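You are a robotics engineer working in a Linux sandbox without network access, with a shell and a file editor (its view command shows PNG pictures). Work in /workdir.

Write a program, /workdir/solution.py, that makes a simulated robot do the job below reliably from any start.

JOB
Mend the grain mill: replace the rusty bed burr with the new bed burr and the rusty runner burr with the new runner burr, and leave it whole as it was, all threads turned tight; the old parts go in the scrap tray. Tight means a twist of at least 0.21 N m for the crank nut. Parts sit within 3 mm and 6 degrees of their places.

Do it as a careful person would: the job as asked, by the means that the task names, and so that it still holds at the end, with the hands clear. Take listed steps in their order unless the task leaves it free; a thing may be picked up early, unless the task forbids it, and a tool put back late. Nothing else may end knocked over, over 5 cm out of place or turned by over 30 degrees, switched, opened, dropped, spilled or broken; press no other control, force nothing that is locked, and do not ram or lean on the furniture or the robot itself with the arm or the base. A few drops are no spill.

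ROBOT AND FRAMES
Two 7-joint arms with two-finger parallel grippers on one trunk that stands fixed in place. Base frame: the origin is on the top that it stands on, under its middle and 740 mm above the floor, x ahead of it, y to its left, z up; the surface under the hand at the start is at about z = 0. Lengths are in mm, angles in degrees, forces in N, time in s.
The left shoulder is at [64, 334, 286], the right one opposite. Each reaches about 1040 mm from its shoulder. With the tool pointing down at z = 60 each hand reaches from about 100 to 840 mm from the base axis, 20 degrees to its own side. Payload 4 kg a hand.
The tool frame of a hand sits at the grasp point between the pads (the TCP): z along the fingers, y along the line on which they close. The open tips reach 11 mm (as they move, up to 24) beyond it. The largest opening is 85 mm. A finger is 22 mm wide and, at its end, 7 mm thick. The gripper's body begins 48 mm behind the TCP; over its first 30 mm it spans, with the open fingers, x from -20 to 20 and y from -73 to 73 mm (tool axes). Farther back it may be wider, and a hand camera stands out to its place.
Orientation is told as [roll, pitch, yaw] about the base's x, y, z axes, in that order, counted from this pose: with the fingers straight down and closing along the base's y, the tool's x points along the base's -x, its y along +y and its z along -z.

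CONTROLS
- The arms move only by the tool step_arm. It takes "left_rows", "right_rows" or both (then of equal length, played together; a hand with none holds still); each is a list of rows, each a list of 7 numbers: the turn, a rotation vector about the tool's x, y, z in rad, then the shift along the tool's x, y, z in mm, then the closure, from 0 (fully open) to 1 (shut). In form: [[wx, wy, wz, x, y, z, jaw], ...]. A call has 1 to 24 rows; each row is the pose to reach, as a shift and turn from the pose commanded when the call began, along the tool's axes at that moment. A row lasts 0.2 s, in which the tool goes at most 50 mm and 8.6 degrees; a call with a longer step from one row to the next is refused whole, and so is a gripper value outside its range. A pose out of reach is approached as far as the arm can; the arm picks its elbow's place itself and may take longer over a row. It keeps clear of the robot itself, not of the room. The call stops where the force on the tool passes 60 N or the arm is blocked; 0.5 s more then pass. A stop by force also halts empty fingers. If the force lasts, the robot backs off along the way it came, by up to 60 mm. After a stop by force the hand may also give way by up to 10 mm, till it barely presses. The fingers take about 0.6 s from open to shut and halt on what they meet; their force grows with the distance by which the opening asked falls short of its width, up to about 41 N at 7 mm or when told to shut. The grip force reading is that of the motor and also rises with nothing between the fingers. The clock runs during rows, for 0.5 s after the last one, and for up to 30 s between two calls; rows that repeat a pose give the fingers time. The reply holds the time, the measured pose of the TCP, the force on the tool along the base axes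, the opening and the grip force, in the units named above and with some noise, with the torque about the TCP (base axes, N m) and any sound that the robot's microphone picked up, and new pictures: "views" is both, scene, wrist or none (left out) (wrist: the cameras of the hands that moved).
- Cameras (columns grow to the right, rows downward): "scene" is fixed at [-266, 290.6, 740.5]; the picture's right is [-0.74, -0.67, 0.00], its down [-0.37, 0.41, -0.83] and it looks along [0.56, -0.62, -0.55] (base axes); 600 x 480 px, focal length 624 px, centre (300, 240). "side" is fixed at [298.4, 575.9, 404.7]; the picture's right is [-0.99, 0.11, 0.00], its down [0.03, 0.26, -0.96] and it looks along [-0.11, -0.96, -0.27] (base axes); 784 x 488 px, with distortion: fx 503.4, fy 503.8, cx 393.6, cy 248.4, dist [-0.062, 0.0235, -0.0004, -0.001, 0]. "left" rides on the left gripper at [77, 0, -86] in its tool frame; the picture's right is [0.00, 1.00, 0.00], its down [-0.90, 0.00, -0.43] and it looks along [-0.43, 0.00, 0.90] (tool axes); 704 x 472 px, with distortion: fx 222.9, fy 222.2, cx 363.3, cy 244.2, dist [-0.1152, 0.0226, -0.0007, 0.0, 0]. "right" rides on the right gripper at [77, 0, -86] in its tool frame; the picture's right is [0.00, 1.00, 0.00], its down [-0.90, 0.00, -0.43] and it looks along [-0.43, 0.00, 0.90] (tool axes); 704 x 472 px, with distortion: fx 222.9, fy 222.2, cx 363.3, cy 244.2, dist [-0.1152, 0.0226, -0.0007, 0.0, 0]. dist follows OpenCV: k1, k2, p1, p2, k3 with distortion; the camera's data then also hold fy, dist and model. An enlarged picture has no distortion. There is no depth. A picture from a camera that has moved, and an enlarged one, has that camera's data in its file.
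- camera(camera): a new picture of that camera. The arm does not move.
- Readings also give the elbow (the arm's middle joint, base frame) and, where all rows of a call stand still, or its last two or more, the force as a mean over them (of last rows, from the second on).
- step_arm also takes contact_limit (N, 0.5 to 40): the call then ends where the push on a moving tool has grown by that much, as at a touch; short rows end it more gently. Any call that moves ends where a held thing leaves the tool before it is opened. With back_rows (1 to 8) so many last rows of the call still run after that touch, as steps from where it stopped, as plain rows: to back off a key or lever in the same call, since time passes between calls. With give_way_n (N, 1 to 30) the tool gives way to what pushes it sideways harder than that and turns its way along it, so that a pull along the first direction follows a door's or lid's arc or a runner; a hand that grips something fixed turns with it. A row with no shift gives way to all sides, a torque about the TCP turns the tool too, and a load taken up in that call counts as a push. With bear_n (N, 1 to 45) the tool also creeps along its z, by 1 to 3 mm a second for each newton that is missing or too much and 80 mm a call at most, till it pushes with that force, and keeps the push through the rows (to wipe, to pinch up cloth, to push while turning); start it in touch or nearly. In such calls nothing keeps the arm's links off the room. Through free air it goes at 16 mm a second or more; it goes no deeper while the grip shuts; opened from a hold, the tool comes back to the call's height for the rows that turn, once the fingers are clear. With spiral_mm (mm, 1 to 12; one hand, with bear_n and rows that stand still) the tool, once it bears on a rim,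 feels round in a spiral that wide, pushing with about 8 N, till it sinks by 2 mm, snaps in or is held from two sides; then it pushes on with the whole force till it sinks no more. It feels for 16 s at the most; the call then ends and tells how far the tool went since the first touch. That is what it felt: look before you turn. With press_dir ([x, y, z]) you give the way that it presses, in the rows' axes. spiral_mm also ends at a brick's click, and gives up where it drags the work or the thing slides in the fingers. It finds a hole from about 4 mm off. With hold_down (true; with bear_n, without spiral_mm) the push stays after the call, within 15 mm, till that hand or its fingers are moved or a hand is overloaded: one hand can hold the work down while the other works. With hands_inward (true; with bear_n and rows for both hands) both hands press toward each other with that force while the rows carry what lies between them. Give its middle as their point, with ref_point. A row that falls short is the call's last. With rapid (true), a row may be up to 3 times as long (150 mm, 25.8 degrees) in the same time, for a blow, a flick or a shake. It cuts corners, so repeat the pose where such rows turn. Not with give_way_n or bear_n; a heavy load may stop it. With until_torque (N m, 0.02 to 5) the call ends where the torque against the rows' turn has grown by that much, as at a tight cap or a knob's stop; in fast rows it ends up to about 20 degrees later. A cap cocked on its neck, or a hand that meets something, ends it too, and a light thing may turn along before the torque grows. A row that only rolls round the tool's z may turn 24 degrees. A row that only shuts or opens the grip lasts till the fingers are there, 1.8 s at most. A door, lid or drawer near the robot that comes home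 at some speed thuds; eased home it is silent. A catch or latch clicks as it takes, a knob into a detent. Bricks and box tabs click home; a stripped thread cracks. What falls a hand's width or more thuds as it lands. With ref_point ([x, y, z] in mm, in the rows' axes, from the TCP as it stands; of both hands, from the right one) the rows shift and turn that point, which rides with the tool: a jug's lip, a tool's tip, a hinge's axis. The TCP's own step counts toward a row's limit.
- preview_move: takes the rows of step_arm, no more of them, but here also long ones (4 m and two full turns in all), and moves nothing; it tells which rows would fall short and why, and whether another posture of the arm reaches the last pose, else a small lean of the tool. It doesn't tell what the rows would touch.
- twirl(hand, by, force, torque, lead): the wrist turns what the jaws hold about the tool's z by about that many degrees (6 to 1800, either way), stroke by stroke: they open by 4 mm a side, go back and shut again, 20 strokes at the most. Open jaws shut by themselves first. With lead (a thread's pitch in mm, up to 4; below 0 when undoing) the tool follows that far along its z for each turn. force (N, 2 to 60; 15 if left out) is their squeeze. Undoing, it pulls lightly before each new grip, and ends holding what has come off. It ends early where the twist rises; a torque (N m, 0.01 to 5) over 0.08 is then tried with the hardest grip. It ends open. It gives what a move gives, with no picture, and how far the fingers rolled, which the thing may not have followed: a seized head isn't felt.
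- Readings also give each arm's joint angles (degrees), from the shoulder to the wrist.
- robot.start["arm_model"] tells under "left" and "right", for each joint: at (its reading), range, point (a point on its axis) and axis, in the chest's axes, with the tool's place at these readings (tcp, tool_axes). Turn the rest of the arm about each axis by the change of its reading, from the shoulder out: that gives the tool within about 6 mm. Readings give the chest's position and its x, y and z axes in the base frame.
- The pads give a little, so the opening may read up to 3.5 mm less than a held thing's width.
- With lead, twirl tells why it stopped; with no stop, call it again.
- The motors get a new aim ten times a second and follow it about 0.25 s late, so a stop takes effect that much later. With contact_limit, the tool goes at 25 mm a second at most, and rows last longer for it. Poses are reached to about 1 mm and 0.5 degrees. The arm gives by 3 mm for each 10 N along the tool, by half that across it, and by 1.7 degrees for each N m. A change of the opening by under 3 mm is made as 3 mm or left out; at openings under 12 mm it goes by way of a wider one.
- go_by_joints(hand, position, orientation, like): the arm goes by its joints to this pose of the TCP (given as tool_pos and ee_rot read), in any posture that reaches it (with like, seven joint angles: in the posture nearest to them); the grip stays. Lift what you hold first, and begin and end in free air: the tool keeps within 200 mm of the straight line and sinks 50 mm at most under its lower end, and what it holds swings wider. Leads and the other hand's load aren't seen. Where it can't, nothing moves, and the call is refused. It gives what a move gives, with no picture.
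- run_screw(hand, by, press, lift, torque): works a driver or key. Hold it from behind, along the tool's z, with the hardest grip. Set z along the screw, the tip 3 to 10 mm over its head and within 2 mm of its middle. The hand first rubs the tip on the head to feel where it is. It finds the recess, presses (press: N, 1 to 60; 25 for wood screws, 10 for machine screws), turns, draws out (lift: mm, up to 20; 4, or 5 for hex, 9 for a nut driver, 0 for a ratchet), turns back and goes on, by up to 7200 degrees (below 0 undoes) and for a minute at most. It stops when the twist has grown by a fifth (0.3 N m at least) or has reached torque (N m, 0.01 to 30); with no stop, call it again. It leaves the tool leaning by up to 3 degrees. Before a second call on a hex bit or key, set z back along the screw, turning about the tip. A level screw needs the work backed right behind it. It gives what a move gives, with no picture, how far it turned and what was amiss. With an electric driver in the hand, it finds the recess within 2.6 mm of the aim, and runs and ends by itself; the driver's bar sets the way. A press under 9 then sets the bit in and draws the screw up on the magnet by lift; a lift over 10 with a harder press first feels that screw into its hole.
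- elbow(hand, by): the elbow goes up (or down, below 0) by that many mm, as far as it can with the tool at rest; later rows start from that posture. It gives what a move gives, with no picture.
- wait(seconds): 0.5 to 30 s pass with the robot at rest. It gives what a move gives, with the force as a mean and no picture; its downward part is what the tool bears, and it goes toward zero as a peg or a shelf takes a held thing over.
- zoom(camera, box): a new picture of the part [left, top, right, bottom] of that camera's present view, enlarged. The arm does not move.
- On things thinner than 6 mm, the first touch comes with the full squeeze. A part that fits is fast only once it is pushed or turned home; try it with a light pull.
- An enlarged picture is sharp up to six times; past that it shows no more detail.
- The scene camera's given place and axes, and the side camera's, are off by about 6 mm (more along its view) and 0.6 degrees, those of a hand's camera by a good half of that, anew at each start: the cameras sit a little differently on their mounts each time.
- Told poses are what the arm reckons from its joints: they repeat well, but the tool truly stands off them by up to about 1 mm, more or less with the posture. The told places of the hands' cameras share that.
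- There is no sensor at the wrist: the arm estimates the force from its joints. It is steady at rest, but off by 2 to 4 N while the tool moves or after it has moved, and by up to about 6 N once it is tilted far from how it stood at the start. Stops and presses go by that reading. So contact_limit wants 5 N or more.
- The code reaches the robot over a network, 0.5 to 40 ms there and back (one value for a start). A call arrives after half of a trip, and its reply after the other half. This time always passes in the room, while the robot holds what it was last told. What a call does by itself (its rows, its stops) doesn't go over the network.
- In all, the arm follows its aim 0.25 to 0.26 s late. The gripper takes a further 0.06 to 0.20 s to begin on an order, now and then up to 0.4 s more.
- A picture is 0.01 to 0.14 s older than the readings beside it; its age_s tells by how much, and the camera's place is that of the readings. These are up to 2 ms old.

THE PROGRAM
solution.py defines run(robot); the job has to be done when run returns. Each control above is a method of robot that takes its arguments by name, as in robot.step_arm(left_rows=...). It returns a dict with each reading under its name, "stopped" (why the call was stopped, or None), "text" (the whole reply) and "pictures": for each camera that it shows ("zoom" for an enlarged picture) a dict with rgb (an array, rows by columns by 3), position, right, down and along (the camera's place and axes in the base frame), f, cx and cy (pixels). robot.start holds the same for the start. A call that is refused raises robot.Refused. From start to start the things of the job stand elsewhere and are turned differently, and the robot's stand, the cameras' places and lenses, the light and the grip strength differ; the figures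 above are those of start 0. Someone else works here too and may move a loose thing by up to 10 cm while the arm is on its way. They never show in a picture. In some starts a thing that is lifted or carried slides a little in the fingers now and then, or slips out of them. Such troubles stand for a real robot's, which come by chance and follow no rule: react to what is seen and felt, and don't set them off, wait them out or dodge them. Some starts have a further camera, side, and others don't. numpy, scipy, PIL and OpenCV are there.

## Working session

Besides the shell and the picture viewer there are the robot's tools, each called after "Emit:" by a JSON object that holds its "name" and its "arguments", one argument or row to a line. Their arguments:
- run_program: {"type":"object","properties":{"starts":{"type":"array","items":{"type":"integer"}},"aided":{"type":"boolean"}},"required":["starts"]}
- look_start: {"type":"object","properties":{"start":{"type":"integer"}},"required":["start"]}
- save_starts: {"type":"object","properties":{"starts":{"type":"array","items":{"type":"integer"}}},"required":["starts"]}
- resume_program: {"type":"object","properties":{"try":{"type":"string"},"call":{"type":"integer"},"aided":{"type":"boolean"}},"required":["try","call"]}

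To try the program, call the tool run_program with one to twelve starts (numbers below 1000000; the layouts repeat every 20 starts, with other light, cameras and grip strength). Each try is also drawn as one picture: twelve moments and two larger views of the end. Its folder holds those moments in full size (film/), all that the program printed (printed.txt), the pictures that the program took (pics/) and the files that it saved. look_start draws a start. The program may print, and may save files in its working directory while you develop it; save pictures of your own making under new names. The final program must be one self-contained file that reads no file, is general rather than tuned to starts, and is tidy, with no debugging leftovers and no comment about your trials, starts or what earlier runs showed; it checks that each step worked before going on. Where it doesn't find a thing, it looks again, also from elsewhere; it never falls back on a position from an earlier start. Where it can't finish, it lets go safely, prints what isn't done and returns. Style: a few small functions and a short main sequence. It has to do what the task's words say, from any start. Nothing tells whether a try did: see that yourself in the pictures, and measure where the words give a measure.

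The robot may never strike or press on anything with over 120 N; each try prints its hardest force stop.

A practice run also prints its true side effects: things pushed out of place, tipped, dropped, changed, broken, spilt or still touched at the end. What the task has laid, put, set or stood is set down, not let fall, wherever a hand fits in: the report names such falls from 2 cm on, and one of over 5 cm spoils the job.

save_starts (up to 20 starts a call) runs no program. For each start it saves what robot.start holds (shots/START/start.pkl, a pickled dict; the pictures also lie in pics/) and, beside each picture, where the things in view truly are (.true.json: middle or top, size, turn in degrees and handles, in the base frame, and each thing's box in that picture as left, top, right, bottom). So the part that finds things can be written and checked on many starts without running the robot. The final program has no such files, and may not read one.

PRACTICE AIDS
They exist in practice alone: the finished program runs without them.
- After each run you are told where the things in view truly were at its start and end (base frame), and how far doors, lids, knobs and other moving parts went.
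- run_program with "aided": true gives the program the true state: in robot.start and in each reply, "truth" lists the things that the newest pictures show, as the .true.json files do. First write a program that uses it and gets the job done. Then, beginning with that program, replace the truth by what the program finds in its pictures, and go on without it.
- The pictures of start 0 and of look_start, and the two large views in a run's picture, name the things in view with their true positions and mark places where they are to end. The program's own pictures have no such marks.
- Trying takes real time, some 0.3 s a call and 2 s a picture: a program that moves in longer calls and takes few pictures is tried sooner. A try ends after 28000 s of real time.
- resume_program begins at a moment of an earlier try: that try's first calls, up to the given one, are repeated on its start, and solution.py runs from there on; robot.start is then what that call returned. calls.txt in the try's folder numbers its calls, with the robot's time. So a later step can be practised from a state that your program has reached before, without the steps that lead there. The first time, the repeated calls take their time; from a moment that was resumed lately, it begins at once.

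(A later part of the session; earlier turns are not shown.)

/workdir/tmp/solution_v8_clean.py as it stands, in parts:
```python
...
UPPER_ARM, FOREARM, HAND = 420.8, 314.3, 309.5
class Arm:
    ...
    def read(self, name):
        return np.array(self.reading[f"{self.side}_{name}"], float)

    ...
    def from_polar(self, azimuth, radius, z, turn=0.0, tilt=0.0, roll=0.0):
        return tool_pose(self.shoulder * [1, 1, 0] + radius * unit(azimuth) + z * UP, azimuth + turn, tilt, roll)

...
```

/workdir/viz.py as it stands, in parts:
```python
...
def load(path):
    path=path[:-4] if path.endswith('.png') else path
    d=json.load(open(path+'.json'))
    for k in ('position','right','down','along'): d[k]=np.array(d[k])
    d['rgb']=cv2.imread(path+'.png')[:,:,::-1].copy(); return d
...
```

```bash
cd /workdir && for s in 251 249 246 248 252; do echo "=== $s"; grep -h "^FOUND\|^WRONG\|^NOTFOUND\|^SHOVED\|^MISHAP\|^=====\|^set down\|^plan\|^likely\|^examined\|^RECOV" runs/020_start$s/log.txt | sed 's/crank nut/nut/; s/{.name.: .crank nut., .centre.://; s/.size.*yaw/yaw/; s/.foot_top.*//' | cut -c1-150 | awk 'NR>3' | uniq | tail -42; done
```

```text
=== 251
plan nut left grips 137 pairs 1065
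set down at (230.2 20.5 -1.5 y-39.9 l0.3) short -1.5
SHOVED mX (229.3 20.7 0.0 y-40.0 l0.0) by 21
MISHAP the nut was shoved
likely nut 0.68 [252.  28.  12.] TRUE (251.0 24.0 0.5 y178 l0)
examined nut 0.62 [252.  28.  12.] (250.0 25.6 0.0 y176.7 l0.0) middle [250.  26.   8.]  [251.0, 24.0, 8.0], yaw': 178.0, 'tilt': 0, 
FOUND nut err 2.0 lean err 0.0 (250.0 25.6 0.0 y-40.0 l0.0)  [251.0, 24.0, 8.0], yaw': 178.0, 'tilt': 0, 
===== recover nut after call 128 t 245.6
plan nut left grips 3 pairs 215
set down at (125.0 -130.2 -0.1 y100.1 l0.1) short -0.1
plan nut left grips 24 pairs 576
RECOVERED nut
set down at (199.4 -29.8 -0.1 y20.0 l0.3) short -0.1
===== against nut after call 163 t 312.4
plan nut left grips 136 pairs 424
set down at (107.8 19.5 -0.2 y139.7 l0.2) short -0.2
SHOVED mast (107.4 19.2 0.0 y140.0 l0.0) by 35
MISHAP the nut was shoved
likely nut 0.12 [70. 12. 12.] TRUE (63.0 11.0 0.5 y-5 l0)
examined nut 0.59 [70. 12. 12.] (63.4 12.3 0.0 y-80.0 l0.0) middle [63. 12.  8.]  [63.0, 11.0, 8.0], yaw': -5.0, 'tilt': 0, 
likely nut 0.40 [340.  71. 190.] TRUE (63.0 11.0 0.5 y-5 l0)
examined nut 0.18 [340.  71. 190.] (339.1 72.4 156.6 y177.2 l5.1) middle [339.  72. 164.]  [63.0, 11.0, 8.0], yaw': -5.0, 'tilt': 0, 
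likely nut 0.18 [478. 475.  12.] TRUE (63.0 11.0 0.5 y-5 l0)
examined nut 0.13 [478. 475.  12.] (450.2 505.2 12.1 y118.3 l72.1) middle [457. 508.  14.]  [63.0, 11.0, 8.0], yaw': -5.0, 'tilt': 0, 
likely nut 0.22 [415. 565.  12.] TRUE (63.0 11.0 0.5 y-5 l0)
examined nut 0.20 [415. 565.  12.] (442.7 542.0 32.7 y-65.3 l117.8) middle [440. 536.  29.]  [63.0, 11.0, 8.0], yaw': -5.0, 'tilt': 0, 
NOTFOUND nut (73.3 13.2 0.0 y140.0 l0.0)  [63.0, 11.0, 8.0], yaw': -5.0, 'tilt': 0, 
examined nut 0.62 [64. 14.  2.] (62.9 12.2 0.0 y7.0 l0.0) middle [63. 12.  8.]  [63.0, 11.0, 8.0], yaw': -5.0, 'tilt': 0, 
=== 249
plan nut left grips 96 pairs 12
set down at (481.8 -410.9 15.2 y-119.9 l90.0) short 0.5
examined nut 0.51 [ 476. -406.   15.] (481.5 -410.6 14.6 y-120.0 l90.0) middle [ 475. -407.   15.]  [477.0, -405.0, 14.0], yaw': -120.0, 'tilt': 90, 
plan nut left grips 8 pairs 0
plan nut right grips 18 pairs 0
plan nut right grips 21 pairs 76
set down at (574.8 -404.9 15.8 y40.0 l179.7) short 0.9
examined nut 0.64 [ 575. -405.    8.] (571.7 -406.5 15.0 y-134.2 l180.0) middle [ 572. -406.    8.]  [574.0, -404.0, 8.0], yaw': 63.0, 'tilt': 180, 
===== against nut after call 163 t 369.2
plan nut left grips 1 pairs 0
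plan nut right grips 173 pairs 406
plan nut right grips 175 pairs 406
MISHAP the nut could not be gripped
likely nut 0.62 [ 555. -470.   12.] TRUE (557.0 -472.0 0.5 y64 l180)
examined nut 0.64 [ 555. -470.   12.] (554.7 -474.0 15.0 y9.9 l180.0) middle [ 555. -474.    8.]  [557.0, -472.0, 8.0], yaw': 64.0, 'tilt': 180, 
FOUND nut err 3.1 lean err 0.0 (554.7 -474.0 15.0 y9.9 l180.0)  [557.0, -472.0, 8.0], yaw': 64.0, 'tilt': 180, 
plan nut left grips 2 pairs 0
plan nut right grips 198 pairs 398
set down at (325.9 -225.0 14.3 y9.8 l179.6) short -0.7
examined nut 0.60 [ 326. -225.    8.] (322.8 -225.8 15.0 y-12.7 l180.0) middle [ 323. -226.    8.]  [325.0, -224.0, 8.0], yaw': 64.0, 'tilt': 180, 
SHOVED leaflet (322.8 -225.8 15.0 y-12.7 l180.0) by 23
MISHAP the nut was shoved
likely nut 0.63 [ 350. -222.   12.] TRUE (350.0 -221.0 0.5 y73 l180)
examined nut 0.58 [ 350. -222.   12.] (347.7 -222.6 15.0 y-47.1 l180.0) middle [ 348. -223.    7.]  [350.0, -221.0, 8.0], yaw': 73.0, 'tilt': 180, 
FOUND nut err 2.8 lean err 0.0 (347.7 -222.6 15.0 y-47.1 l180.0)  [350.0, -221.0, 8.0], yaw': 73.0, 'tilt': 180, 
===== recover nut after call 286 t 623.2
plan nut left grips 1 pairs 0
plan nut left grips 2 pairs 0
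plan nut left grips 1 pairs 47
plan nut left grips 2 pairs 92
set down at (525.1 270.7 14.7 y-7.2 l179.9) short -0.3
examined nut 0.59 [525. 270.   8.] (525.2 269.8 15.0 y-40.9 l180.0) middle [525. 270.   8.]  [526.0, 272.0, 8.0], yaw': 115.0, 'tilt': 180, 
plan nut left grips 162 pairs 0
plan nut left grips 117 pairs 0
plan nut left grips 162 pairs 8559
=== 246
plan nut left grips 1 pairs 0
plan nut right grips 18 pairs 10
set down at (198.7 34.7 15.1 y89.1 l90.3) short 0.4
examined nut 0.54 [191.  35.  15.] (197.5 34.2 14.6 y89.4 l90.0) middle [190.  34.  15.]  [191.0, 33.0, 15.0], yaw': -90.0, 'tilt': 90, 
SHOVED my (197.5 34.2 14.6 y89.4 l90.0) by 19
MISHAP the nut was shoved
likely nut 0.63 [188.  18.  12.] TRUE (188.0 14.0 6.5 y-100 l90)
examined nut 0.49 [188.  18.  12.] (194.8 14.6 14.6 y80.6 l90.0) middle [187.  16.  15.]  [188.0, 14.0, 14.0], yaw': -100.0, 'tilt': 90, 
FOUND nut err 2.0 lean err 0.0 (194.8 14.6 14.6 y80.6 l90.0)  [188.0, 14.0, 14.0], yaw': -100.0, 'tilt': 90, 
===== recover nut after call 160 t 354.2
MISHAP the nut had to be pushed clear
likely nut 0.63 [250.  12.  12.] TRUE (251.0 11.0 6.5 y-113 l90)
examined nut 0.56 [250.  12.  12.] (257.7 10.1 14.6 y67.9 l90.0) middle [251.  13.  15.]  [251.0, 11.0, 14.0], yaw': -113.0, 'tilt': 90, 
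FOUND nut err 2.0 lean err 0.0 (257.7 10.1 14.6 y67.9 l90.0)  [251.0, 11.0, 14.0], yaw': -113.0, 'tilt': 90, 
plan nut left grips 10 pairs 0
plan nut left grips 8 pairs 0
plan nut left grips 10 pairs 3
set down at (382.0 -358.4 14.3 y67.9 l90.0) short -0.2
examined nut 0.49 [ 376. -356.   15.] (381.7 -357.0 14.6 y66.0 l90.0) middle [ 375. -354.   15.]  [375.0, -356.0, 14.0], yaw': -112.0, 'tilt': 90, 
plan nut left grips 9 pairs 84
plan nut left grips 6 pairs 0
plan nut left grips 9 pairs 38
set down at (382.7 -360.2 14.4 y65.8 l90.1) short -0.3
examined nut 0.47 [ 376. -356.   15.] (381.6 -358.2 14.6 y64.6 l90.0) middle [ 375. -355.   15.]  [376.0, -357.0, 14.0], yaw': -113.0, 'tilt': 90, 
plan nut left grips 9 pairs 84
plan nut left grips 6 pairs 0
plan nut left grips 9 pairs 39
set down at (382.7 -360.4 14.3 y64.6 l90.2) short -0.4
examined nut 0.50 [ 376. -356.   15.] (381.6 -359.9 14.6 y-115.0 l90.0) middle [ 375. -357.   15.]  [375.0, -359.0, 15.0], yaw': -116.0, 'tilt': 90, 
plan nut left grips 13 pairs 169
plan nut left grips 4 pairs 0
plan nut left grips 13 pairs 64
set down at (383.5 -359.8 14.6 y-115.0 l90.4) short -0.1
examined nut 0.48 [ 376. -356.   15.] (385.7 -353.2 14.6 y64.8 l90.0) middle [ 379. -350.   15.]  [379.0, -352.0, 15.0], yaw': -116.0, 'tilt': 90, 
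plan nut left grips 8 pairs 41
plan nut left grips 6 pairs 0
plan nut left grips 8 pairs 29
set down at (383.0 -360.0 14.4 y64.6 l90.1) short -0.2
examined nut 0.50 [ 376. -356.   15.] (383.9 -355.9 14.6 y-117.4 l90.0) middle [ 377. -352.   15.]  [378.0, -354.0, 15.0], yaw': -116.0, 'tilt': 90, 
plan nut left grips 10 pairs 126
plan nut left grips 6 pairs 0
plan nut left grips 10 pairs 48
=== 248
plan nut left grips 131 pairs 26
set down at (147.3 -538.3 12.1 y-19.9 l90.2) short -2.7
===== against nut after call 107 t 235.0
plan nut left grips 7 pairs 2
set down at (296.2 -265.4 14.3 y3.0 l90.6) short -0.7
examined nut 0.47 [ 296. -257.   15.] (291.8 -264.8 14.6 y-171.4 l90.0) middle [ 291. -257.   15.]  [292.0, -258.0, 15.0], yaw': -174.0, 'tilt': 90, 
===== recover nut after call 131 t 266.9
plan nut left grips 13 pairs 0
plan nut left grips 11 pairs 0
plan nut left grips 13 pairs 3
set down at (357.1 -487.1 14.6 y-129.3 l90.3) short -0.1
examined nut 0.49 [ 351. -481.   15.] (352.9 -489.3 14.6 y-137.2 l90.0) middle [ 348. -484.   15.]  [350.0, -484.0, 15.0], yaw': -135.0, 'tilt': 90, 
plan nut left grips 4 pairs 201
set down at (375.0 170.1 0.7 y-39.9 l0.1) short 0.7
examined nut 0.59 [375. 170.   7.] (373.6 170.6 0.0 y-143.3 l0.0) middle [374. 171.   8.]  [375.0, 170.0, 8.0], yaw': -15.0, 'tilt': 0, 
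plan nut left grips 24 pairs 576
RECOVERED nut
set down at (374.9 169.7 -0.1 y-40.0 l0.1) short -0.1
=== 252
===== against nut after call 115 t 222.2
plan nut left grips 123 pairs 1364
MISHAP the nut is not where it was
likely nut 0.50 [  62. -170.   12.] TRUE (61.0 -172.0 0.5 y164 l0)
examined nut 0.62 [  62. -170.   12.] (60.0 -173.3 -0.0 y-107.1 l0.0) middle [  60. -173.    7.]  [61.0, -172.0, 8.0], yaw': 164.0, 'tilt': 0, 
FOUND nut err 1.7 lean err 0.0 (60.0 -173.3 0.0 y-60.0 l0.0)  [61.0, -172.0, 8.0], yaw': 164.0, 'tilt': 0, 
plan nut left grips 118 pairs 1127
MISHAP the nut slipped in the fingers
likely nut 0.62 [ 118. -180.   12.] TRUE (118.0 -181.0 0.5 y-164 l0)
examined nut 0.60 [ 118. -180.   12.] (116.9 -181.7 0.0 y-104.5 l0.0) middle [ 117. -182.    8.]  [118.0, -181.0, 8.0], yaw': -164.0, 'tilt': 0, 
FOUND nut err 1.4 lean err 0.0 (116.9 -181.7 0.0 y9.3 l0.0)  [118.0, -181.0, 8.0], yaw': -164.0, 'tilt': 0, 
plan nut left grips 118 pairs 1327
set down at (180.4 -180.0 -1.5 y-110.8 l0.2) short -1.5
SHOVED mX (178.4 -179.9 0.0 y-110.7 l0.0) by 21
MISHAP the nut was shoved
likely nut 0.62 [ 198. -180.   12.] TRUE (201.0 -180.0 0.5 y75 l0)
examined nut 0.60 [ 198. -180.   12.] (200.3 -181.0 0.0 y-92.2 l0.0) middle [ 200. -181.    8.]  [201.0, -180.0, 8.0], yaw': 75.0, 'tilt': 0, 
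FOUND nut err 1.3 lean err 0.0 (200.3 -181.0 0.0 y-110.7 l0.0)  [201.0, -180.0, 8.0], yaw': 75.0, 'tilt': 0, 
===== recover nut after call 235 t 427.6
plan nut left grips 1 pairs 24
plan nut left grips 8 pairs 176
set down at (124.3 -130.8 -0.2 y120.0 l0.3) short -0.2
plan nut left grips 24 pairs 576
RECOVERED nut
set down at (125.3 -129.9 0.1 y120.0 l0.0) short 0.1
===== on_edge nut after call 276 t 489.8
plan nut left grips 122 pairs 3
MISHAP the left arm was held up on its way
set down at (124.3 -129.3 -0.1 y-160.1 l0.2) short -0.1
plan nut left grips 123 pairs 36
set down at (172.1 -589.5 15.1 y159.9 l90.7) short 0.1
===== against nut after call 324 t 610.3
plan nut left grips 3 pairs 0
plan nut right grips 15 pairs 6
MISHAP the nut slipped in the fingers
likely nut 0.61 [ 195. -555.   12.] TRUE (193.0 -560.0 0.5 y-33 l180)
examined nut 0.66 [ 195. -555.   12.] (191.6 -560.3 15.0 y-118.5 l180.0) middle [ 192. -560.    8.]  [193.0, -560.0, 8.0], yaw': -33.0, 'tilt': 180, 
FOUND nut err 1.5 lean err 0.0 (191.6 -560.3 15.0 y-118.5 l180.0)  [193.0, -560.0, 8.0], yaw': -33.0, 'tilt': 180, 
plan nut left grips 7 pairs 5
MISHAP the nut slipped in the fingers
likely nut 0.62 [ 255. -558.   12.] TRUE (255.0 -564.0 0.5 y-139 l0)
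NOTFOUND nut (191.9 -560.0 118.0 y-118.5 l180.0)  [255.0, -564.0, 8.0], yaw': -139.0, 'tilt': 0, 
```

```bash
cd /workdir && awk '/===== recover/,0' runs/020_start246/log.txt | grep "^try\|^preview\|^plan\|^set down" | awk '/^set down/{n++} n==1||n==2' | cut -c1-330 | grep -v "every row is in reach" | head -50
```

```text
set down at (382.0 -358.4 14.3 y67.9 l90.0) short -0.2
try 46.5 [-65. 625. 250.   0.  20.   0.]
try 42.0 [-80. 553. 250.  15.  35.   0.]
try 40.9 [-59. 504. 250. -51.  35.  -0.]
plan crank nut left grips 9 pairs 84
try 22.2 [-66. 737.  27.  45.  45.   4.] [ -4. 375.  28.  44. -45.   0.]
preview 6 left hand would fall short: row 4 (row 4: the arm would meet the robot's body; short by 53.0 mm and 18.0 degrees; another posture of the arm reaches the last pose)
try 3.1 [-66. 736.  25.  46.  54.   4.] [ -4. 374.  29.  44. -36.  -0.]
preview 8 left hand would fall short: row 7 (row 7: the arm would meet the robot's body; short by 56.0 mm and 19.0 degrees; another posture of the arm reaches the last pose)
plan crank nut left grips 6 pairs 0
plan crank nut left grips 9 pairs 38
try 34.4 [-66. 740.  30.  46.  18.  13.] [-66. 742.  30.  46.  18.  13.]
try 27.2 [-66. 742.  30.  46.  17.  13.]
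set down at (382.7 -360.2 14.4 y65.8 l90.1) short -0.3
try 46.5 [-65. 625. 250.   0.  20.   0.]
try 42.0 [-80. 553. 250.  15.  35.   0.]
try 40.9 [-59. 504. 250. -51.  35.   0.]
plan crank nut left grips 9 pairs 84
plan crank nut left grips 6 pairs 0
plan crank nut left grips 9 pairs 39
try 34.7 [-66. 741.  30.  44.  18.  13.] [-66. 742.  30.  44.  18.  13.]
try 27.3 [-66. 742.  30.  44.  18.  13.]
```

```bash
cd /workdir && ls runs/020_start251/e*.jpg | tail -6; python3 - <<'E'
import cv2,glob,numpy as np
f=sorted(glob.glob('runs/020_start251/e*.jpg'))
a=cv2.imread(f[-1]); b=cv2.imread('runs/020_start251/film.png')[600:1000]
cv2.imwrite('tmp/m.png',np.vstack([cv2.resize(a,(1280,int(a.shape[0]*1280/a.shape[1]))),b]))
E
cat runs/020_start2*/log.txt | grep -B1 "^preview" | grep "^preview" | grep -v "every row is in reach" | sed 's/^preview [0-9]* //; s/[0-9.-]\+/N/g' | cut -c1-140 | sort | uniq -c | sort -rn | head -12
```

```text
runs/020_start251/e128.jpg
runs/020_start251/e205.jpg
runs/020_start251/e214.jpg
runs/020_start251/e237.jpg
runs/020_start251/e253.jpg
runs/020_start251/e286.jpg
     12 right hand would fall short: row N, N (row N: joint N at its end (N is at the shoulder); short by N mm and N degrees; another posture of the
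      5 right hand would fall short: row N (row N: joint N, N at its end (N is at the shoulder); short by N mm and N degrees; another posture of the
      4 right hand would fall short: row N, N, N, N, N, N (row N: joint N, N at its end (N is at the shoulder); short by N mm and N degrees; another
      3 right hand would fall short: row N, N, N, N, N (row N: joint N, N at its end (N is at the shoulder); short by N mm and N degrees; another po
      2 right hand would fall short: row N, N, N, N, N, N (row N: joint N at its end (N is at the shoulder); short by N mm and N degrees; another po
      2 right hand would fall short: row N, N, N (row N: joint N, N at its end (N is at the shoulder); short by N mm and N degrees; another posture 
      2 right hand would fall short: row N, N (row N: the arm would meet the robot's body; short by N mm and N degrees; another posture of the arm r
      2 right hand would fall short: row N, N (row N: joint N, N at its end (N is at the shoulder); short by N mm and N degrees; another posture of 
      2 left hand would fall short: row N, N, N, N (row N: joint N, N at its end (N is at the shoulder); short by N mm and N degrees; another postur
      2 left hand would fall short: row N, N (row N: joint N, N at its end (N is at the shoulder); short by N mm and N degrees; another posture of t
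      2 left hand would fall short: row N (row N: the arm would meet the robot's body; short by N mm and N degrees; another posture of the arm reach
      1 right hand would fall short: row N, N, N, N (row N: joint N, N at its end (N is at the shoulder); short by N mm and N degrees; another postu
```

View /workdir/tmp/m.png

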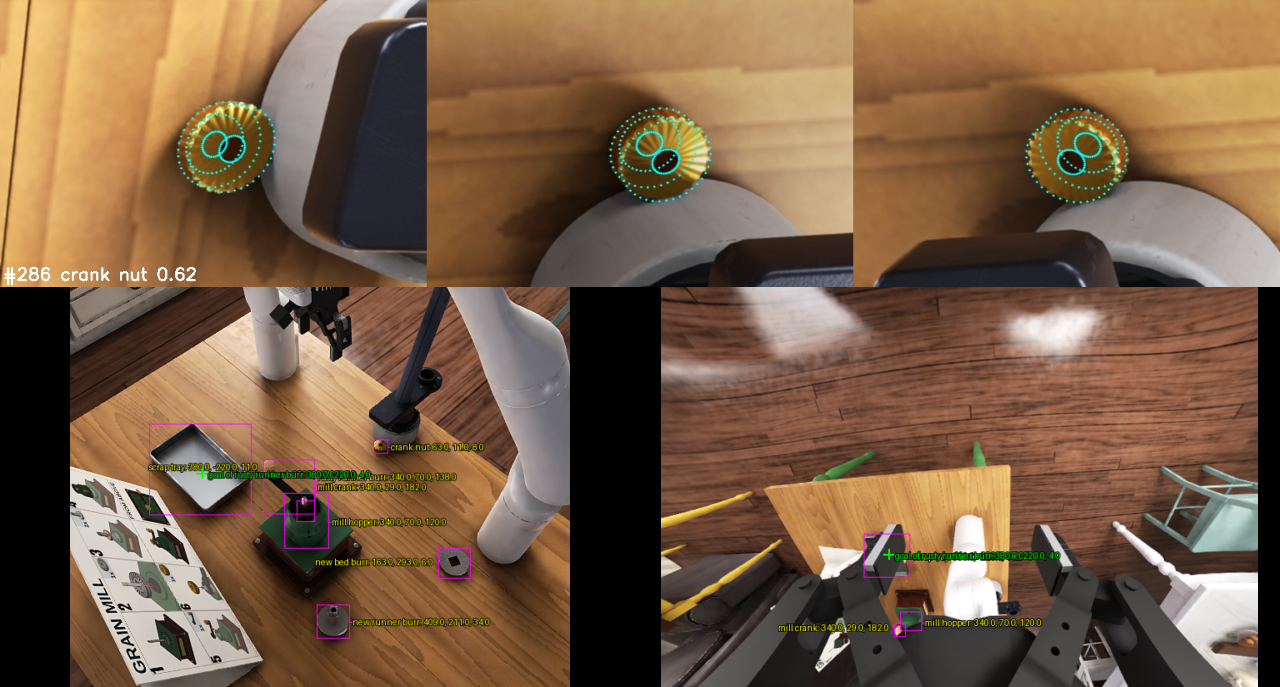

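```bash
cd /workdir && cat > t_ref.py <<'E'
import glob,re,pickle
exec(open('tmp/solution_v8_clean.py').read())
ST=pickle.load(open('shots/0/start.pkl','rb'))
class R: start=ST
arms={s:Arm(R,s) for s in('left','right')}
rows=[]
for f in glob.glob('runs/01[3-8]_*/log.txt')+glob.glob('runs/020*/log.txt'):
    L=open(f).read().split('\n')
    for i,l in enumerate(L):
        if not l.startswith('try'): continue
        T=[[float(v) for v in g.split()] for g in re.findall(r'\[([^\]]*)\]',l)]
        pv=[]
        for m in L[i+1:i+1+len(T)]:
            if not m.startswith('preview'): break
            pv.append(m)
        side=next((('left' if ' l ' in m[:32] else 'right') for m in L[i+1:i+60] if m.startswith('  #')),'left')
        for t,m in zip(T,pv):
            if len(t)!=6: continue
            s='left' if 'left hand' in m else 'right' if 'right hand' in m else side
            tool=arms[s].from_polar(*t); ok='every row' in m
            n=int(m.split()[1]); last=ok or str(n) in re.findall(r'\d+',m.split('(')[0].split('row')[-1])
            rows.append((s,t,tool,ok,last,m,f))
pickle.dump(rows,open('tmp/refs.pkl','wb'))
print(len(rows),sum(not r[3] for r in rows))
out=[]
for s,t,tool,ok,last,m,f in rows:
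    w=tool[:3,3]-HAND*tool[:3,2]; o=arms['right' if s=='left' else 'left'].shoulder
    d=np.hypot(*(w-o)[:2]); dm=np.hypot(*w[:2])
    if not ok and "robot's body" in m or ok and d<175: out.append((round(d),round(w[2]),round(dm),s[0],ok,last,t,np.round(w[:2]).tolist()))
seen=set()
for o in sorted(out):
    k=(o[0]//8,o[1]//25,o[3],o[4],o[5])
    if k not in seen: print(*o)
    seen.add(k)
E
python3 t_ref.py | cut -c1-130
```

```text
5325 378
114 275 316 r False True [73.0, 439.0, 28.0, 11.0, -36.0, 9.0] [159.0, 274.0]
115 439 236 l True True [-76.0, 526.0, 148.0, 97.0, 20.0, 0.0] [89.0, -218.0]
115 453 236 l True True [-76.0, 526.0, 162.0, 97.0, 20.0, 0.0] [89.0, -218.0]
118 206 271 l False False [-66.0, 736.0, 25.0, 46.0, 54.0, 4.0] [132.0, -237.0]
122 504 315 l True True [-80.0, 785.0, 250.0, 0.0, 35.0, -0.0] [166.0, -268.0]
123 541 312 l True True [-73.0, 676.0, 250.0, 44.0, 20.0, 0.0] [165.0, -265.0]
124 164 353 l True True [-60.0, 786.0, 23.0, 50.0, 63.0, -0.0] [182.0, -303.0]
124 329 325 l True True [-78.0, 538.0, 30.0, -12.0, -15.0, 0.0] [172.0, -276.0]
126 207 302 l True True [-61.0, 719.0, 25.0, 51.0, 54.0, -0.0] [162.0, -255.0]
129 305 321 l True True [-82.0, 472.0, 29.0, 12.0, -27.0, -0.0] [174.0, -269.0]
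129 560 330 l False False [-79.0, 619.0, 250.0, 48.0, 0.0, 0.0] [178.0, -278.0]
130 279 362 l True True [-82.0, 473.0, 29.0, 12.0, -36.0, 0.0] [188.0, -309.0]
131 247 380 l True True [-81.0, 888.0, 28.0, -7.0, 45.0, -0.0] [191.0, -328.0]
131 329 345 l True True [-77.0, 555.0, 30.0, -13.0, -15.0, 0.0] [185.0, -291.0]
134 245 295 l False False [-66.0, 737.0, 27.0, 45.0, 45.0, 4.0] [164.0, -245.0]
134 312 341 l False True [-65.0, 648.0, 41.0, -121.0, -28.0, 8.0] [186.0, -285.0]
136 324 213 l True True [-77.0, 523.0, 30.0, -93.0, -18.0, 0.0] [84.0, -196.0]
136 353 350 l True True [-77.0, 742.0, 62.0, 7.0, 20.0, 0.0] [191.0, -294.0]
137 280 384 l True True [-64.0, 579.0, 30.0, -66.0, -36.0, -0.0] [197.0, -330.0]
137 333 243 l True True [-82.0, 463.0, 34.0, -8.0, -15.0, 0.0] [125.0, -209.0]
138 560 214 l True True [-87.0, 526.0, 250.0, -80.0, 0.0, 0.0] [88.0, -195.0]
139 245 357 l True True [-71.0, 844.0, 27.0, 26.0, 45.0, 4.0] [196.0, -298.0]
141 308 220 r True True [73.0, 410.0, 40.0, -84.0, 21.0, 22.0] [101.0, 196.0]
142 504 197 l False True [-75.0, 614.0, 250.0, 50.0, 35.0, 0.0] [58.0, -188.0]
142 574 197 l False True [-75.0, 614.0, 320.0, 50.0, 35.0, 0.0] [58.0, -188.0]
142 654 197 l False True [-75.0, 614.0, 400.0, 50.0, 35.0, 0.0] [58.0, -188.0]
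143 301 284 r False True [67.0, 465.0, 33.0, 53.0, -30.0, 0.0] [164.0, 232.0]
144 245 371 r False True [73.0, 441.0, 27.0, 19.0, -45.0, -4.0] [203.0, 311.0]
144 305 364 l True True [-78.0, 839.0, 61.0, -2.0, 38.0, 0.0] [201.0, -303.0]
145 252 357 l True True [-68.0, 829.0, 37.0, 25.0, 46.0, -2.0] [201.0, -295.0]
146 279 384 l True True [-63.0, 578.0, 29.0, -67.0, -36.0, 0.0] [206.0, -324.0]
146 560 191 l True True [-91.0, 514.0, 250.0, -77.0, 0.0, 0.0] [51.0, -184.0]
147 328 285 l True True [-83.0, 540.0, 22.0, 53.0, -9.0, 0.0] [168.0, -230.0]
147 353 354 l True True [-76.0, 742.0, 62.0, 7.0, 20.0, 0.0] [202.0, -291.0]
150 235 336 l True True [-84.0, 856.0, 60.0, -28.0, 55.0, -9.0] [198.0, -271.0]
150 243 377 r True True [72.0, 444.0, 27.0, 29.0, -45.0, -10.0] [209.0, 314.0]
150 504 341 l True True [-77.0, 800.0, 250.0, 0.0, 35.0, 0.0] [200.0, -277.0]
151 388 251 l True True [-81.0, 542.0, 78.0, 31.0, 0.0, -0.0] [145.0, -205.0]
152 305 315 l True True [-78.0, 786.0, 61.0, -2.0, 38.0, 0.0] [190.0, -251.0]
152 504 326 l True True [-80.0, 780.0, 250.0, -10.0, 35.0, 0.0] [196.0, -261.0]
153 336 205 l True True [-86.0, 512.0, 27.0, 64.0, -0.0, 0.0] [96.0, -181.0]
153 352 187 l True True [-93.0, 414.0, 58.0, 16.0, -18.0, 0.0] [60.0, -177.0]
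154 251 381 l True True [-88.0, 831.0, 36.0, -36.0, 46.0, -0.0] [214.0, -316.0]
154 392 203 l True True [-71.0, 539.0, 116.0, 71.0, 27.0, 0.0] [95.0, -180.0]
156 560 217 l False False [-84.0, 517.0, 250.0, -77.0, 0.0, 0.0] [114.0, -184.0]
156 630 217 l True True [-84.0, 517.0, 320.0, -77.0, 0.0, 0.0] [114.0, -184.0]
158 244 356 l True True [-68.0, 832.0, 29.0, 24.0, 46.0, -0.0] [212.0, -287.0]
158 275 391 l True True [-71.0, 845.0, 28.0, 35.0, 36.0, 9.0] [218.0, -324.0]
160 342 198 l True True [-86.0, 505.0, 32.0, 26.0, 0.0, 0.0] [95.0, -174.0]
161 338 245 r True True [82.0, 567.0, 31.0, -68.0, 0.0, -7.0] [148.0, 195.0]
161 560 342 l True True [-76.0, 618.0, 250.0, -48.0, 0.0, 0.0] [210.0, -270.0]
162 298 410 l True True [-79.0, 845.0, 30.0, -11.0, 30.0, 0.0] [221.0, -345.0]
162 312 287 l True True [-78.0, 703.0, 35.0, 56.0, 15.0, 22.0] [181.0, -222.0]
163 560 331 l False False [-76.0, 606.0, 250.0, 0.0, 0.0, 0.0] [207.0, -258.0]
164 204 379 l True True [-59.0, 794.0, 22.0, 49.0, 54.0, 0.0] [222.0, -307.0]
164 541 328 l False True [-69.0, 675.0, 250.0, 44.0, 20.0, 0.0] [206.0, -255.0]
164 611 328 l False True [-69.0, 675.0, 320.0, 44.0, 20.0, 0.0] [206.0, -255.0]
166 504 321 l True True [-76.0, 773.0, 250.0, 0.0, 35.0, 0.0] [204.0, -248.0]
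168 353 371 l True True [-80.0, 736.0, 62.0, -30.0, 20.0, 0.0] [224.0, -295.0]
169 334 335 l True True [-70.0, 675.0, 38.0, -54.0, -1.0, -17.0] [213.0, -258.0]
170 305 339 l True True [-74.0, 802.0, 61.0, 4.0, 38.0, 0.0] [216.0, -262.0]
170 560 189 l True True [-86.0, 495.0, 250.0, 28.0, 0.0, 0.0] [95.0, -164.0]
172 504 345 l True True [-75.0, 794.0, 250.0, 0.0, 35.0, 0.0] [220.0, -265.0]
173 235 414 l True True [-62.0, 870.0, 60.0, 29.0, 55.0, -9.0] [232.0, -342.0]
174 304 305 r False True [73.0, 437.0, 29.0, 18.0, -27.0, -3.0] [202.0, 228.0]
176 162 389 l False False [-62.0, 887.0, 31.0, 48.0, 64.0, 15.0] [235.0, -310.0]
181 338 185 l False True [-85.0, 486.0, 28.0, -66.0, 0.0, 0.0] [102.0, -154.0]
183 560 351 l False False [-74.0, 619.0, 250.0, -48.0, 0.0, 0.0] [231.0, -265.0]
190 293 170 l False True [-79.0, 642.0, 43.0, 19.0, 36.0, 0.0] [92.0, -143.0]
202 338 268 l False True [-75.0, 530.0, 28.0, -106.0, 0.0, 0.0] [197.0, -182.0]
237 541 385 l False True [-69.0, 736.0, 250.0, 0.0, 20.0, 0.0] [286.0, -258.0]
241 468 231 l False True [-74.0, 477.0, 159.0, -75.0, 0.0, 0.0] [192.0, -129.0]
249 332 323 r False True [65.0, 482.0, 33.0, 25.0, -15.0, 0.0] [264.0, 187.0]
257 560 213 l False False [-74.0, 453.0, 250.0, 49.0, 0.0, 0.0] [185.0, -105.0]
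261 560 180 l False True [-77.0, 429.0, 250.0, 0.0, 0.0, 0.0] [157.0, -88.0]
279 504 252 l False True [-69.0, 646.0, 250.0, 0.0, 35.0, 0.0] [228.0, -107.0]
279 574 252 l False True [-69.0, 646.0, 320.0, 0.0, 35.0, 0.0] [228.0, -107.0]
279 654 252 l False True [-69.0, 646.0, 400.0, 0.0, 35.0, 0.0] [228.0, -107.0]
280 541 173 l False False [-76.0, 516.0, 250.0, 0.0, 20.0, 0.0] [159.0, -68.0]
300 541 393 l False True [-70.0, 675.0, 250.0, -44.0, 20.0, 0.0] [334.0, -208.0]
300 560 396 l False False [-63.0, 607.0, 250.0, 32.0, 0.0, 0.0] [336.0, -211.0]
300 611 393 l False True [-70.0, 675.0, 320.0, -44.0, 20.0, 0.0] [334.0, -208.0]
305 340 262 r False True [66.0, 458.0, 31.0, 24.0, 0.0, 0.0] [246.0, 88.0]
313 512 146 l False True [-77.0, 368.0, 202.0, -2.0, 0.0, 0.0] [143.0, -29.0]
329 336 202 l False True [-69.0, 388.0, 27.0, -70.0, -0.0, -0.0] [199.0, -32.0]
344 541 218 l False False [-77.0, 456.0, 250.0, -44.0, 20.0, -0.0] [217.0, -24.0]
360 541 348 l False False [-67.0, 562.0, 250.0, -54.0, 20.0, -0.0] [334.0, -97.0]
369 541 462 l False True [-59.0, 749.0, 250.0, -11.0, 20.0, 0.0] [410.0, -213.0]
372 219 108 l False False [-45.0, 411.0, 37.0, 45.0, 54.0, 0.0] [100.0, 39.0]
376 541 296 l False False [-61.0, 535.0, 250.0, -15.0, 20.0, 0.0] [294.0, -35.0]
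381 247 89 l False True [-43.0, 300.0, 28.0, 63.0, 45.0, 0.0] [74.0, 51.0]
402 504 361 l False True [-57.0, 661.0, 250.0, -12.0, 35.0, 0.0] [356.0, -59.0]
402 574 361 l False True [-57.0, 661.0, 320.0, -12.0, 35.0, 0.0] [356.0, -59.0]
402 654 361 l False True [-57.0, 661.0, 400.0, -12.0, 35.0, 0.0] [356.0, -59.0]
423 504 150 l False True [-76.0, 426.0, 250.0, 0.0, 35.0, 0.0] [120.0, 89.0]
435 504 406 l False True [-64.0, 614.0, 250.0, -50.0, 35.0, 0.0] [401.0, -60.0]
435 541 125 l False True [-69.0, 289.0, 250.0, 44.0, 20.0, 0.0] [68.0, 105.0]
435 574 406 l False True [-64.0, 614.0, 320.0, -50.0, 35.0, 0.0] [401.0, -60.0]
435 654 406 l False True [-64.0, 614.0, 400.0, -50.0, 35.0, 0.0] [401.0, -60.0]
475 560 400 l False True [-44.0, 472.0, 250.0, 79.0, 0.0, 0.0] [400.0, 2.0]
488 560 154 l False True [-121.0, 215.0, 250.0, 0.0, 0.0, 0.0] [-51.0, 146.0]
492 504 283 l False False [-58.0, 449.0, 250.0, -18.0, 35.0, 0.0] [255.0, 121.0]
500 560 170 l False True [-128.0, 228.0, 250.0, 52.0, 0.0, 0.0] [-80.0, 150.0]
509 560 240 l False True [-140.0, 367.0, 250.0, 22.0, 0.0, 0.0] [-221.0, 94.0]
514 504 541 l False True [-57.0, 727.0, 250.0, -57.0, 35.0, 0.0] [528.0, -118.0]
529 560 231 l False True [-142.0, 311.0, 250.0, 27.0, 0.0, 0.0] [-185.0, 139.0]
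534 541 309 l False True [-131.0, 479.0, 250.0, 68.0, 20.0, 0.0] [-302.0, 63.0]
539 560 208 l False True [-136.0, 203.0, 250.0, -25.0, 0.0, 0.0] [-86.0, 189.0]
551 541 319 l False True [-133.0, 473.0, 250.0, 69.0, 20.0, 0.0] [-309.0, 79.0]
551 611 319 l False True [-133.0, 473.0, 320.0, 69.0, 20.0, 0.0] [-309.0, 79.0]
551 691 319 l False True [-133.0, 473.0, 400.0, 69.0, 20.0, 0.0] [-309.0, 79.0]
560 541 320 l False True [-134.0, 462.0, 250.0, 69.0, 20.0, 0.0] [-306.0, 94.0]
560 611 320 l False True [-134.0, 462.0, 320.0, 69.0, 20.0, 0.0] [-306.0, 94.0]
560 691 320 l False True [-134.0, 462.0, 400.0, 69.0, 20.0, 0.0] [-306.0, 94.0]
564 560 253 l False True [-148.0, 278.0, 250.0, 30.0, 0.0, 0.0] [-176.0, 183.0]
575 560 241 l False True [-143.0, 168.0, 250.0, -20.0, 0.0, 0.0] [-74.0, 229.0]
590 504 268 l False True [-114.0, 282.0, 250.0, 57.0, 35.0, 0.0] [-151.0, 221.0]
594 560 276 l False True [-154.0, 256.0, 250.0, 33.0, 0.0, 0.0] [-170.0, 218.0]
600 560 265 l False True [-150.0, 146.0, 250.0, -16.0, 0.0, 0.0] [-66.0, 257.0]
603 504 394 l False True [-131.0, 538.0, 250.0, 73.0, 35.0, 0.0] [-387.0, 75.0]
606 560 271 l False False [-149.0, 122.0, 250.0, 0.0, 0.0, 0.0] [-44.0, 267.0]
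625 574 291 l False True [-125.0, 279.0, 320.0, 30.0, 35.0, 0.0] [-84.0, 278.0]
639 574 305 l False True [-133.0, 291.0, 320.0, 29.0, 35.0, -0.0] [-95.0, 289.0]
643 560 308 l False True [-167.0, 146.0, 250.0, -31.0, 0.0, 0.0] [-82.0, 297.0]
659 560 324 l False True [-173.0, 150.0, 250.0, -69.0, 0.0, 0.0] [-89.0, 312.0]
666 541 332 l False True [-152.0, 234.0, 250.0, 37.0, 20.0, 0.0] [-102.0, 316.0]
718 560 394 l False True [178.0, 260.0, 250.0, 74.0, 0.0, 0.0] [-200.0, 339.0]
747 560 412 l False True [157.0, 177.0, 250.0, 8.0, 0.0, 0.0] [-103.0, 399.0]
754 560 419 l False True [153.0, 173.0, 250.0, 10.0, 0.0, 0.0] [-94.0, 409.0]
767 560 461 l False True [43.0, 146.0, 250.0, 30.0, 0.0, 0.0] [167.0, 430.0]
781 560 472 l False True [50.0, 150.0, 250.0, 69.0, 0.0, 0.0] [157.0, 445.0]
840 560 505 l False True [132.0, 224.0, 250.0, 27.0, 0.0, 0.0] [-90.0, 496.0]
863 560 543 l False True [76.0, 208.0, 250.0, 42.0, 0.0, 0.0] [110.0, 532.0]
866 560 543 l False True [81.0, 208.0, 250.0, 83.0, 0.0, 0.0] [93.0, 535.0]
```

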